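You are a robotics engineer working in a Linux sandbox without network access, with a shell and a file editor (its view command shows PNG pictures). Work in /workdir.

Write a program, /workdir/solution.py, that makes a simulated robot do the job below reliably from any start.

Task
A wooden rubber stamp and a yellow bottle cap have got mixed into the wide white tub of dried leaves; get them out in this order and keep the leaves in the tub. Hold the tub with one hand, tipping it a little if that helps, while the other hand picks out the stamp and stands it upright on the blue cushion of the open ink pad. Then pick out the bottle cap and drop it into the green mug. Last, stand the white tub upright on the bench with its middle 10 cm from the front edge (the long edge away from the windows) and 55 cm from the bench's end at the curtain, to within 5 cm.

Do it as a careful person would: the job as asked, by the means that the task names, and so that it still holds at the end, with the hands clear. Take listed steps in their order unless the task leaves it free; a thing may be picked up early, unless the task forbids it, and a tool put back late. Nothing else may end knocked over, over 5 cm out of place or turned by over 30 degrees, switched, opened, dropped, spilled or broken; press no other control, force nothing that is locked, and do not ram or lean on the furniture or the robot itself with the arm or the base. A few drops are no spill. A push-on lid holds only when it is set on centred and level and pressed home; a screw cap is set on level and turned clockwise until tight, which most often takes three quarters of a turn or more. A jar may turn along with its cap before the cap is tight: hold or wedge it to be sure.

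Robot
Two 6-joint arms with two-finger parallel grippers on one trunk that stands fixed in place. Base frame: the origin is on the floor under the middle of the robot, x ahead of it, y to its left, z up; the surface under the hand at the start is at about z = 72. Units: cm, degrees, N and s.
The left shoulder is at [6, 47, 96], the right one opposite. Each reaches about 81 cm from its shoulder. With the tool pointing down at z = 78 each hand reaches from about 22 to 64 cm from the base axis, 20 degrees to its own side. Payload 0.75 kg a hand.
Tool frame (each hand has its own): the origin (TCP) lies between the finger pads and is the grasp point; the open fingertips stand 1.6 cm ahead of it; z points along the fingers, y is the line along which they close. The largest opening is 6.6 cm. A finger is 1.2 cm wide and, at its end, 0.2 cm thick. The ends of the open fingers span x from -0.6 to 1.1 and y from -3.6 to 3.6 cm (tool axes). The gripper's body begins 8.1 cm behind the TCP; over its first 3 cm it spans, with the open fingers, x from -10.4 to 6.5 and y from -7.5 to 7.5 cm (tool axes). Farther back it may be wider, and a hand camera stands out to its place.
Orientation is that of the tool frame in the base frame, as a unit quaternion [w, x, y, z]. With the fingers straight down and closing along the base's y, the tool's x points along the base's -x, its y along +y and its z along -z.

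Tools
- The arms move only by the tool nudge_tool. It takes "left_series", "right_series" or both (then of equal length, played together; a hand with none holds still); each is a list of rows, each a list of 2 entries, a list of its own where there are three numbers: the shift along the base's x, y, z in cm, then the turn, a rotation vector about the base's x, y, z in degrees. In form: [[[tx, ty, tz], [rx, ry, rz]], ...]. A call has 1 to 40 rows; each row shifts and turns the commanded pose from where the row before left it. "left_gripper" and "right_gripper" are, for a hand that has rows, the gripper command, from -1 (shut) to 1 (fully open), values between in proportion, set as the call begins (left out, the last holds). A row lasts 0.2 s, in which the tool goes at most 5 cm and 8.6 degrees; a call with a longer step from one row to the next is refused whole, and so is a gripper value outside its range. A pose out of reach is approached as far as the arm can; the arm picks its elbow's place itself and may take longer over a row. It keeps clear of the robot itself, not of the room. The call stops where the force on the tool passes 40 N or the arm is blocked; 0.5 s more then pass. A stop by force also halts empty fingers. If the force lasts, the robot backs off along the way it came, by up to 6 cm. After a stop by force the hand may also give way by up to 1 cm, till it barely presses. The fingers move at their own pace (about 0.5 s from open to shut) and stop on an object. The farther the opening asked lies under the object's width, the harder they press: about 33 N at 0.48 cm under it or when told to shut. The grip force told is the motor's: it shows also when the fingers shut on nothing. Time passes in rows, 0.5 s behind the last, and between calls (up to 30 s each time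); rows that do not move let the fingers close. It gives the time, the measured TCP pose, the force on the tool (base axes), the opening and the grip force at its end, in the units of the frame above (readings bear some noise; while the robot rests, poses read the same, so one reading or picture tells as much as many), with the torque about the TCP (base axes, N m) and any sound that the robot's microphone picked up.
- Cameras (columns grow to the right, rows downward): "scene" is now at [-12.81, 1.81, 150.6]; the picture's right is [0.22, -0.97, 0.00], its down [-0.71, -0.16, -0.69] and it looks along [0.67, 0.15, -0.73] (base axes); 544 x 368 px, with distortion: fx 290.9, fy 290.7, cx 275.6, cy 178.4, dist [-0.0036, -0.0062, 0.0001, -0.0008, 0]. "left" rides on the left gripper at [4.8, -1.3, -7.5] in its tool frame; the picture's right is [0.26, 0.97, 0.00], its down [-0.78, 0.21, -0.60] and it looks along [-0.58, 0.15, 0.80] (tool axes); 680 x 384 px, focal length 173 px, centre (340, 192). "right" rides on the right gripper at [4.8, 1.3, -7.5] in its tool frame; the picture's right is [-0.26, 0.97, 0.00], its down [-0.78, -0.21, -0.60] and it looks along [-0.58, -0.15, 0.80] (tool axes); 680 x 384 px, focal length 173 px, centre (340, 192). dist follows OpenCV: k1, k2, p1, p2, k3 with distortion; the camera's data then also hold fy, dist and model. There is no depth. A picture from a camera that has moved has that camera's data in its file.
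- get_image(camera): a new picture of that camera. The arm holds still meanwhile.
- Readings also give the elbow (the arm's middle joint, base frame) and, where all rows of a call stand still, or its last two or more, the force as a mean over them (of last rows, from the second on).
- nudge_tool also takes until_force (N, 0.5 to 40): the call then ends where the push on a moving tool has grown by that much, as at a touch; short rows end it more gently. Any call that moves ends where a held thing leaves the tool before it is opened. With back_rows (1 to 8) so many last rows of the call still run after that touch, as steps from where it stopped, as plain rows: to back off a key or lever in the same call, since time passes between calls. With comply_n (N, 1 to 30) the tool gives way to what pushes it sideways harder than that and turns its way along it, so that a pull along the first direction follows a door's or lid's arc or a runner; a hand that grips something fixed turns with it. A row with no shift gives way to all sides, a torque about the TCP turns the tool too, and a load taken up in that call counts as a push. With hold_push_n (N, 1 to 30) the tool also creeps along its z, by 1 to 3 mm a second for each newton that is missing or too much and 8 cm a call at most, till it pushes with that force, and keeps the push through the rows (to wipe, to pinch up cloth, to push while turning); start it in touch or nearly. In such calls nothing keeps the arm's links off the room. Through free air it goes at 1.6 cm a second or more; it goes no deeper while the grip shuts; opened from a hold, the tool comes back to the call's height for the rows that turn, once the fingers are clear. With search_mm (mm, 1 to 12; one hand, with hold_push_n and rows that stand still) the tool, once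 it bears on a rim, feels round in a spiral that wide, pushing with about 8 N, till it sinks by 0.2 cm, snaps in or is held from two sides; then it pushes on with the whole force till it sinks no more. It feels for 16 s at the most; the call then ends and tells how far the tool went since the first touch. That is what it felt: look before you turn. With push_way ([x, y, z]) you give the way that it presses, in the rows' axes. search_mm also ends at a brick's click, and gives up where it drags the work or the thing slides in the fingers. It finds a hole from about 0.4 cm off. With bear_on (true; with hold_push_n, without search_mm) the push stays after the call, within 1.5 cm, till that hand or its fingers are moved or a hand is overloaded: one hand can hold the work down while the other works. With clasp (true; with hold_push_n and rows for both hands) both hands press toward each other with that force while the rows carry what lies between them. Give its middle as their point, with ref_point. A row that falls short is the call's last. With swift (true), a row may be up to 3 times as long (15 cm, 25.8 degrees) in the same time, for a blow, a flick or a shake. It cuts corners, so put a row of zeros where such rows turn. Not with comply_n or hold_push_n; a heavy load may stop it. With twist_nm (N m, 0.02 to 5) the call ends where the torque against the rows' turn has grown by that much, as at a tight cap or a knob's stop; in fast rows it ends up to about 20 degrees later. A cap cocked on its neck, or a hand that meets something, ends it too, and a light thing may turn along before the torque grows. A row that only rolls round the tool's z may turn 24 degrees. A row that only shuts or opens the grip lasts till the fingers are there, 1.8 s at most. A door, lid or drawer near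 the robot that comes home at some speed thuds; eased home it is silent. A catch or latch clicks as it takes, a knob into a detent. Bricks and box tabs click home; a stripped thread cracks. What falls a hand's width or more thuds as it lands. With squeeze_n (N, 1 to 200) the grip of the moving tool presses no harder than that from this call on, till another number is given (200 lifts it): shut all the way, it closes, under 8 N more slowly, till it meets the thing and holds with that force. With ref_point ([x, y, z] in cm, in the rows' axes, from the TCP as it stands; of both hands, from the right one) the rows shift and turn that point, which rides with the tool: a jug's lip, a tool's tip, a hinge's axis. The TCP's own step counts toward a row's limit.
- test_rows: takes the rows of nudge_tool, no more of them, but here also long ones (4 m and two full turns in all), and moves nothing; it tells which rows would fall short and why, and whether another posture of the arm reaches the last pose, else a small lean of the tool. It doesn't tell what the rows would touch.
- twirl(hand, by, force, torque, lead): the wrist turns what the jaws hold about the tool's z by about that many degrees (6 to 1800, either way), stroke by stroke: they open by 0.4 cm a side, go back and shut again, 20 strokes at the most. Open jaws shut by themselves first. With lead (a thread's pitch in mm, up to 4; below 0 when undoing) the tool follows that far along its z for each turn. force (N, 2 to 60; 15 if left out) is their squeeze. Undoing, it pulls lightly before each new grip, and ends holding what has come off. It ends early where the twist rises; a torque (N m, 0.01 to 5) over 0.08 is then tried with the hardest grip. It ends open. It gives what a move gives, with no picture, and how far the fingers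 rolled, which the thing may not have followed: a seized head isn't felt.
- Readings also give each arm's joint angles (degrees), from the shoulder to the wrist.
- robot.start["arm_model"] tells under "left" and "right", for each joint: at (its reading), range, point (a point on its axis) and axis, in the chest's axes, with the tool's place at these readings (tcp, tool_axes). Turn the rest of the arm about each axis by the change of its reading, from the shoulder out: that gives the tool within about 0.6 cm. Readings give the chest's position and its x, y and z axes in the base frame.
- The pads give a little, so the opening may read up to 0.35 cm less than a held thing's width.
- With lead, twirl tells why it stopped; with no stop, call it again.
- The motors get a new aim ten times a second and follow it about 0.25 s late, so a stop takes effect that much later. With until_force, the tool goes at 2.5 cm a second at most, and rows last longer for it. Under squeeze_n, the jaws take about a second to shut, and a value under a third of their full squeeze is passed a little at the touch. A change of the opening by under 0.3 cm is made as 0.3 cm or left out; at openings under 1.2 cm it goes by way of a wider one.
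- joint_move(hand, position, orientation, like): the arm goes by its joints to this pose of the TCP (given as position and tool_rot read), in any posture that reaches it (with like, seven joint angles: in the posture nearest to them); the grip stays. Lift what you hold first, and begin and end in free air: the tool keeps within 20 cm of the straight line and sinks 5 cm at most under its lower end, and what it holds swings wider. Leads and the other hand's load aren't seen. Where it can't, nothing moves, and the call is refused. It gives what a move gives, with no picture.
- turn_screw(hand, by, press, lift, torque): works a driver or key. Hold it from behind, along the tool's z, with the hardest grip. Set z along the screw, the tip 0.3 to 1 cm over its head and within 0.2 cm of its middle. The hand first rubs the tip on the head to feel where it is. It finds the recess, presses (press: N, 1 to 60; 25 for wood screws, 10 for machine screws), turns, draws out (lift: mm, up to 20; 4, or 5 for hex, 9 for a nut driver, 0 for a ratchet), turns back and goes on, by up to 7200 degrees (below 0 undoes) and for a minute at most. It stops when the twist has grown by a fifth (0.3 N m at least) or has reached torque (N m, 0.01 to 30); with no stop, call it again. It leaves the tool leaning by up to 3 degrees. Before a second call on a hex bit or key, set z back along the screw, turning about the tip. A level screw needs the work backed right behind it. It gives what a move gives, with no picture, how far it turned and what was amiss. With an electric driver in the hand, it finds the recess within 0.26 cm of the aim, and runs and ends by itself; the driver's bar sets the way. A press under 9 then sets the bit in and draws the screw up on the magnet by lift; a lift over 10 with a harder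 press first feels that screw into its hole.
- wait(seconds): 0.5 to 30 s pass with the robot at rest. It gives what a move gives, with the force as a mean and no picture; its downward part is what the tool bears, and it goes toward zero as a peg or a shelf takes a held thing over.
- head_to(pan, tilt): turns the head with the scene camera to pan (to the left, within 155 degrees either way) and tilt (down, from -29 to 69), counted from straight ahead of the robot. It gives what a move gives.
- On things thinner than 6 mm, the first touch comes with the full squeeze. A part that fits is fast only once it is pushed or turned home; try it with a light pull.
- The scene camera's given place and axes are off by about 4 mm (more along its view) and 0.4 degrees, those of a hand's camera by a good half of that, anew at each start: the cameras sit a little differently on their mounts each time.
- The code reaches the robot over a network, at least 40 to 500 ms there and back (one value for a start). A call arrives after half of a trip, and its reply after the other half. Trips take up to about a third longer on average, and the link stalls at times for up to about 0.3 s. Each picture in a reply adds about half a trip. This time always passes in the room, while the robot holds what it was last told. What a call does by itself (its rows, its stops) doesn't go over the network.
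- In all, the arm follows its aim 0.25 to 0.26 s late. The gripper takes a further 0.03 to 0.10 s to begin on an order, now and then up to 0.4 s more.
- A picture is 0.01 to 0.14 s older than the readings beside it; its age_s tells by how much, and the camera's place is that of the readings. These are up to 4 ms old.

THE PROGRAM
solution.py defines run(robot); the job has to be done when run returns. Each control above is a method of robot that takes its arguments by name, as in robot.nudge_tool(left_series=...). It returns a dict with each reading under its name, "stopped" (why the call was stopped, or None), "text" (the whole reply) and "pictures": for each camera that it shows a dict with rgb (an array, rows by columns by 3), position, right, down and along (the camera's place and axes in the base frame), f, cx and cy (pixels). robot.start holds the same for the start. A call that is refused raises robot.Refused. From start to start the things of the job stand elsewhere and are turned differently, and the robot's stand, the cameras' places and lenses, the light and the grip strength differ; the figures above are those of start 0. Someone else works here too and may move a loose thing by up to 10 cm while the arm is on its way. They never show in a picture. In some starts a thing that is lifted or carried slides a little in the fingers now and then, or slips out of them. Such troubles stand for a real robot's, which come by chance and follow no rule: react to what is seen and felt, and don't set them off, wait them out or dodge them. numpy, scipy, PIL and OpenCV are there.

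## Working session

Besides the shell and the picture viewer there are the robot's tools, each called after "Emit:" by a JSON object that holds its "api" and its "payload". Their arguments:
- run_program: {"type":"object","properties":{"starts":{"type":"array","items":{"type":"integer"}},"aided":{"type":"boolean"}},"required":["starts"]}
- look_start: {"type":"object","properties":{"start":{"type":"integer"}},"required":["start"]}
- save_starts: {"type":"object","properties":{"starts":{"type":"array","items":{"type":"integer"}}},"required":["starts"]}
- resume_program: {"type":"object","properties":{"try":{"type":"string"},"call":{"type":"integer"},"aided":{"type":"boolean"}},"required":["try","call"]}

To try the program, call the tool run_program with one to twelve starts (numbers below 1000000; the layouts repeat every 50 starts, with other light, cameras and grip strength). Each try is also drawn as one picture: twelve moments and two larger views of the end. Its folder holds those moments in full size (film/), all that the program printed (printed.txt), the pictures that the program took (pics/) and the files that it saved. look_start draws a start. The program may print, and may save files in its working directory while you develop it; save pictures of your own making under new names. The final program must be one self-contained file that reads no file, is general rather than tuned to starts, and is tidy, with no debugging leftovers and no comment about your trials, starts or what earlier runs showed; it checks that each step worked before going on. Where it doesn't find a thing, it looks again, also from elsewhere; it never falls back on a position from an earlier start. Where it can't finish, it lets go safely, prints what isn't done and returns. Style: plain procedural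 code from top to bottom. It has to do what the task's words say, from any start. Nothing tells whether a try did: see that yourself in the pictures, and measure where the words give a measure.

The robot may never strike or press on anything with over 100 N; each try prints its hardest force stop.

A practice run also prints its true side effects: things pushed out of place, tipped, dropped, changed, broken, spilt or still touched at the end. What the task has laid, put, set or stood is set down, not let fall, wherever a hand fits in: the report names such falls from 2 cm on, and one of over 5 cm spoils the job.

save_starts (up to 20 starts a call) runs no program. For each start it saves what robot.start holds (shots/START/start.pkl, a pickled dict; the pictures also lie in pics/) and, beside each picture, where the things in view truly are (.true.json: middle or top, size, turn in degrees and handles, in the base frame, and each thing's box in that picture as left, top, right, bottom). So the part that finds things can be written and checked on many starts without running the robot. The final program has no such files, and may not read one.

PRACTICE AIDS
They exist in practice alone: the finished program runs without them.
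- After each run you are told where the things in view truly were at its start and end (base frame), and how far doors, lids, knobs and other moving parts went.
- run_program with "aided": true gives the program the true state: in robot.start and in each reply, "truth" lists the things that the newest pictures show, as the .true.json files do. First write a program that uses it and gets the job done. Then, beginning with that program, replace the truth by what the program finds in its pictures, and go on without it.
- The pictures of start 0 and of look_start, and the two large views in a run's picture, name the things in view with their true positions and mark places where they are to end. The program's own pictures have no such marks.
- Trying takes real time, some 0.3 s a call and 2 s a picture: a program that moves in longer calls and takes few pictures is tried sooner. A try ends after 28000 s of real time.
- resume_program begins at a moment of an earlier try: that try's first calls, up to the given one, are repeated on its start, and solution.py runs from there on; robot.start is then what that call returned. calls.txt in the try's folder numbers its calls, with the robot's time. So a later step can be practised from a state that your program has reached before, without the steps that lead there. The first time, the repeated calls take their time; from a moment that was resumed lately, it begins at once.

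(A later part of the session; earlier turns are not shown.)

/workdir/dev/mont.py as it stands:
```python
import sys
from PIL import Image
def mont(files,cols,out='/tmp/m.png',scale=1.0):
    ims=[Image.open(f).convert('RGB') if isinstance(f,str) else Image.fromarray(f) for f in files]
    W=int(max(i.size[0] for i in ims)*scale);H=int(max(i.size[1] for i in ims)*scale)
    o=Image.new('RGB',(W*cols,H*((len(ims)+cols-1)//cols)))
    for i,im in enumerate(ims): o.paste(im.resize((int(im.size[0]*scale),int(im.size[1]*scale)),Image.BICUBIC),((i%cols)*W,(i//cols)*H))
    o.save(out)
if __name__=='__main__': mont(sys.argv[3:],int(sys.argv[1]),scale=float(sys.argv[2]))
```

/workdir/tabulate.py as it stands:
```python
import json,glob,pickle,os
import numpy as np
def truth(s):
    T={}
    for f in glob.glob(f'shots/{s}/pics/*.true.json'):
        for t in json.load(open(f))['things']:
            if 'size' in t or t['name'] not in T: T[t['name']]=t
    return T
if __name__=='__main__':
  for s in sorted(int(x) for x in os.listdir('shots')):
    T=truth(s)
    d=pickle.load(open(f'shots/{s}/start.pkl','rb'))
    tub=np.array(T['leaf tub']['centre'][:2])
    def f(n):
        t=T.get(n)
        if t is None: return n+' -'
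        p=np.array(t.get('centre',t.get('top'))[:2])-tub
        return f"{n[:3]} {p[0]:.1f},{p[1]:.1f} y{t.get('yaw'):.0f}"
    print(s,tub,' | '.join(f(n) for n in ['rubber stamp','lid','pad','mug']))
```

```bash
cd /workdir; ls runs/047_start43 runs/047_start43/pics | head -150 | tr '\n' ' '; echo; sed -n 1,12p runs/047_start43/calls.txt | cut -c1-260; cat dev/show.py; cat dev/fake.py
```

```text
runs/047_start43: calls.txt film film.png pics printed.txt solution.py  runs/047_start43/pics: 000_left.json 000_left.png 000_right.json 000_right.png 000_scene.json 000_scene.png 005_scene.json 005_scene.png 010_right.json 010_right.png 018_left.json 018_left.png 023_scene.json 023_scene.png 027_right.json 027_right.png 029_right.json 029_right.png 052_scene.json 052_scene.png 056_left.json 056_left.png 061_scene.json 061_scene.png 065_right.json 065_right.png 067_right.json 067_right.png 083_left.json 083_left.png 085_left.json 085_left.png 096_left.json 096_left.png 099_left.json 099_left.png 101_left.json 101_left.png 104_left.json 104_left.png 117_left.json 117_left.png 119_left.json 119_left.png 124_left.json 124_left.png 127_left.json 127_left.png 135_left.json 135_left.png 137_left.json 137_left.png 141_left.json 141_left.png 148_left.json 148_left.png 151_left.json 151_left.png 154_left.json 154_left.png 157_left.json 157_left.png 159_left.json 159_left.png 161_left.json 161_left.png 164_left.json 164_left.png 167_left.json 167_left.png 171_left.json 171_left.png 174_left.json 174_left.png 176_left.json 176_left.png 178_left.json 178_left.png 181_left.json 181_left.png 184_left.json 184_left.png 187_left.json 187_left.png 189_left.json 189_left.png 191_left.json 191_left.png 194_left.json 194_left.png 197_left.json 197_left.png 199_left.json 199_left.png 202_left.json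 202_left.png 205_left.json 205_left.png 207_left.json 207_left.png 209_left.json 209_left.png 212_left.json 212_left.png 215_left.json 215_left.png 218_left.json 218_left.png 220_left.json 220_left.png 222_left.json 222_left.png 224_left.json 224_left.png 228_left.json 228_left.png 230_left.json 230_left.png 233_left.json 233_left.png 236_left.json 236_left.png 238_left.json 238_left.png 240_left.json 240_left.png 243_left.json 243_left.png 245_left.json 245_left.png 249_left.json 249_left.png 251_left.json 251_left.png 253_left.json 253_left.png 255_left.json 255_left.png 259_left.json 259_left.png 261_left.json 
1 3.7 s nudge_tool
2 7.2 s nudge_tool
3 8.9 s head_to
4 9.2 s get_image
5 11.5 s nudge_tool
6 16.1 s nudge_tool
7 17.4 s nudge_tool
8 17.7 s get_image
9 22.6 s nudge_tool
10 23.9 s nudge_tool
11 30.8 s nudge_tool
12 32.1 s nudge_tool
import sys,pickle,glob; sys.path.insert(0,'/workdir/dev')
from mont import mont
d=sorted(glob.glob('/workdir/runs/'+sys.argv[1]+'*'))[-1]
D=pickle.load(open(d+'/log.pkl','rb'))['drawn']
want=eval(sys.argv[2]) if len(sys.argv)>2 else range(999)
mont([im for n,im in D if n-1 in want],int(sys.argv[3]) if len(sys.argv)>3 else 4,scale=float(sys.argv[4]) if len(sys.argv)>4 else .55)
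import sys,pickle,time; sys.path.insert(0,'/workdir/dev'); sys.path.insert(0,'/workdir')
from sol_dev import *
from tabulate import truth
np.set_printoptions(precision=1,suppress=True,linewidth=170)
def setpose(job,h,P):
    q=Rotation.from_matrix(P[:3,:3]).as_quat()
    job.state[h+'_position']=place_of(P); job.state[h+'_tool_rot']=[q[3],*q[:3]]; job.state[h+'_width']=6.6
def fake(s):
    T=truth(s); job=SimpleNamespace(state={},load={h:NOTHING for h in HANDS},offset={h:np.zeros(6) for h in HANDS})
    for h in HANDS: setpose(job,h,shift(33,40*SIDE[h],100)@pointing(0,0))
    c=T['leaf tub']['centre']; job.tub=shift(c[0],c[1],77.6); job.stamp=job.tub@shift(1,.2,1)@turn('z',-89); job.cap=job.tub@shift(-2.3,-.1,-3.9)
    job.pad=at(T['pad']['top'])@turn('z',T['pad']['yaw'])
    m=T['mug']; job.mug=shift(*m['centre'][:2],81.5)@turn('z',m['yaw'])@shift(-1.9,0,0)
    b=T['packing bench']['top']; job.front=b[0]-35.5; job.goal=np.array([job.front+10,b[1]+11])
    job.state['time_s']=0
    st=pickle.load(open('/workdir/shots/%d/start.pkl'%s,'rb')); j0=SimpleNamespace(state=st)
    job.eye={h:view_of(st['pictures'][h],inverse(read_pose(j0,h))) for h in HANDS}
    return job
```

View /workdir/runs/047_start43/film.png

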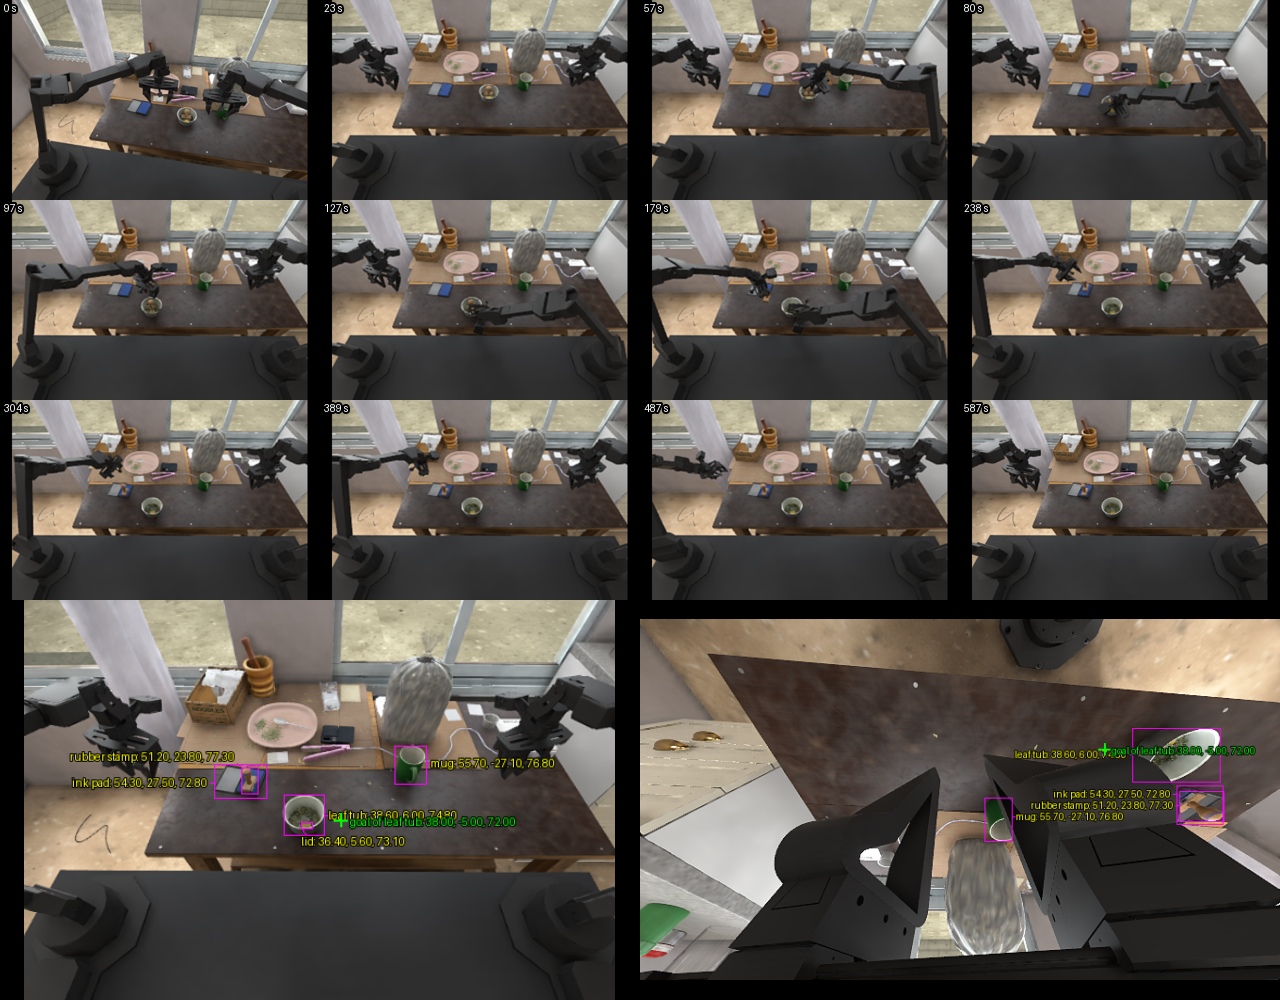

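```bash
cd /workdir; cat > dev/pm.py <<'E'
import sys,glob,json,cv2,numpy as np,os; sys.path.insert(0,'/workdir/dev')
from mont import mont
d='/workdir/runs/'+sys.argv[1]+'/pics/'; a,b=int(sys.argv[2]),int(sys.argv[3]); ims=[]
for f in sorted(glob.glob(d+'*.png')):
    n=int(os.path.basename(f)[:3])
    if a<=n<=b:
        im=cv2.imread(f)[...,::-1].copy(); j=json.load(open(f[:-3]+'json'))
        cv2.putText(im,'%d %s'%(n,np.round(j['position'],1)),(4,378 if len(im)>370 else 360),0,0.7,(255,255,0),2); ims.append(im)
mont(ims,int(sys.argv[4]) if len(sys.argv)>4 else 3,scale=float(sys.argv[5]) if len(sys.argv)>5 else .75)
E
python dev/pm.py 047_start43 96 160 3 0.72; cat runs/047_start43/pics/101_left.json; grep -n get_image runs/047_start43/calls.txt | sed -n 14,34p | tr '\n' ';'
```

```text
{"position": [50.87, 30.35, 85.28], "right": [0.8166, 0.5765, -0.0292], "down": [0.2654, -0.33, 0.906], "along": [0.5127, -0.7476, -0.4224], "f": 172.9, "cx": 340.0, "cy": 192.0, "age_s": 0.034}76:76 173.5 s get_image;78:78 179.7 s get_image;80:80 183.4 s get_image;83:83 187.0 s get_image;94:94 211.2 s get_image;96:96 216.8 s get_image;100:100 233.3 s get_image;102:102 238.3 s get_image;109:109 251.2 s get_image;111:111 257.4 s get_image;114:114 272.0 s get_image;121:121 284.4 s get_image;123:123 288.9 s get_image;126:126 299.9 s get_image;128:128 304.2 s get_image;130:130 309.3 s get_image;132:132 313.7 s get_image;135:135 319.4 s get_image;137:137 325.7 s get_image;141:141 341.3 s get_image;143:143 345.5 s get_image;
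```

View /tmp/m.png

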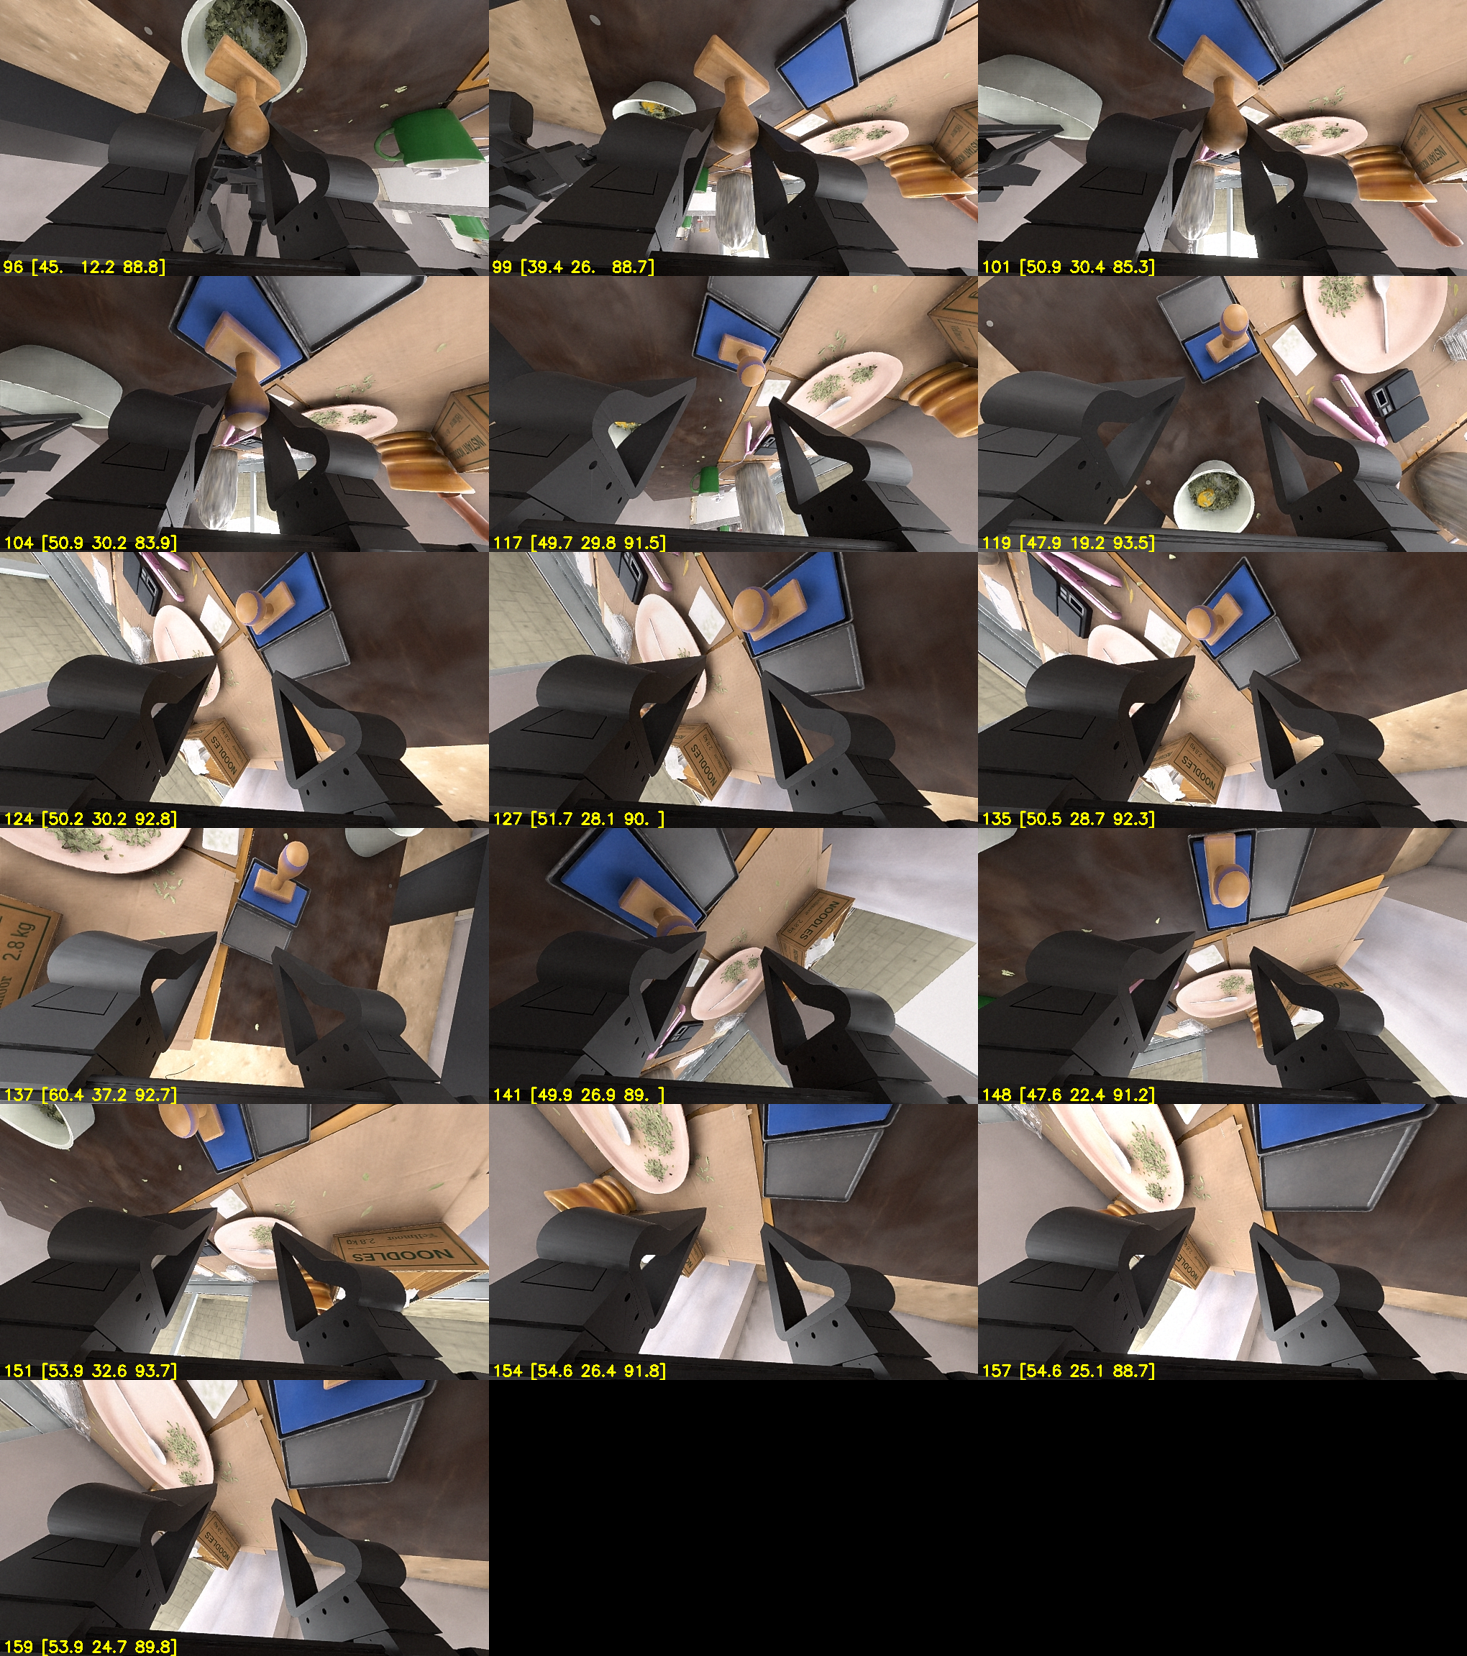

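```bash
cd /workdir; ls runs/047_start45/pics/*.png | xargs -n1 basename | tr '\n' ' ' | sed 's/.png//g'; echo; ls runs/047_start46/pics/*.png | xargs -n1 basename | tr '\n' ' '| sed 's/.png//g'; python dev/pm.py 047_start46 96 165 4 0.55; cp /tmp/m.png /tmp/m2.png; python dev/pm.py 047_start45 235 300 4 0.55
```

```text
000_left 000_right 000_scene 005_scene 010_left 012_left 017_scene 021_right 023_right 038_left 040_left 050_left 053_left 055_left 059_left 071_left 078_right 081_scene 083_right 085_right 105_scene 108_right 113_scene 117_left 120_left 133_right 136_right 145_right 147_right 151_right 160_right 163_scene 165_scene 169_right 171_right 193_scene 195_scene 198_left 200_left 204_left 206_left 208_left 210_left 213_left 216_left 219_left 221_left 223_left 226_left 229_left 231_left 235_left 237_left 239_left 241_left 244_left 247_left 250_left 252_left 255_left 257_left 260_left 262_left 266_left 268_left 270_left 272_left 275_left 278_left 281_left 283_left 285_left 287_left 291_left 293_left 296_left 298_left 301_left 304_left 307_left 309_left 311_left 313_left 316_left 319_left 322_left 324_left 326_left 328_left 332_left 334_left 339_left 341_left 343_left 345_left 349_left 351_left 354_left 358_left 360_left 363_left 366_left 368_left 371_left 373_left 375_left 377_left 
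000_left 000_right 000_scene 005_scene 010_left 012_left 015_scene 018_left 020_left 045_scene 050_left 055_scene 060_right 063_right 078_left 080_left 092_left 097_left 099_left 102_left 114_left 117_left 120_left 123_left 125_left 127_left 134_left 137_left 140_left 142_left 145_left 148_left 151_left 154_left 157_left 159_left 161_left 164_left 167_left 170_left 173_left 175_left 177_left 181_left 183_left 187_left 189_left 191_left 193_left 197_left 199_left 204_left 206_left 208_left 210_left 214_left 216_left 220_left 223_left 225_left 228_left 231_left 233_left 239_left 241_left 243_left 246_left 249_left 251_left 254_left 258_left 260_left 262_left 265_left 267_left 272_left 274_left 276_left 278_left 
```

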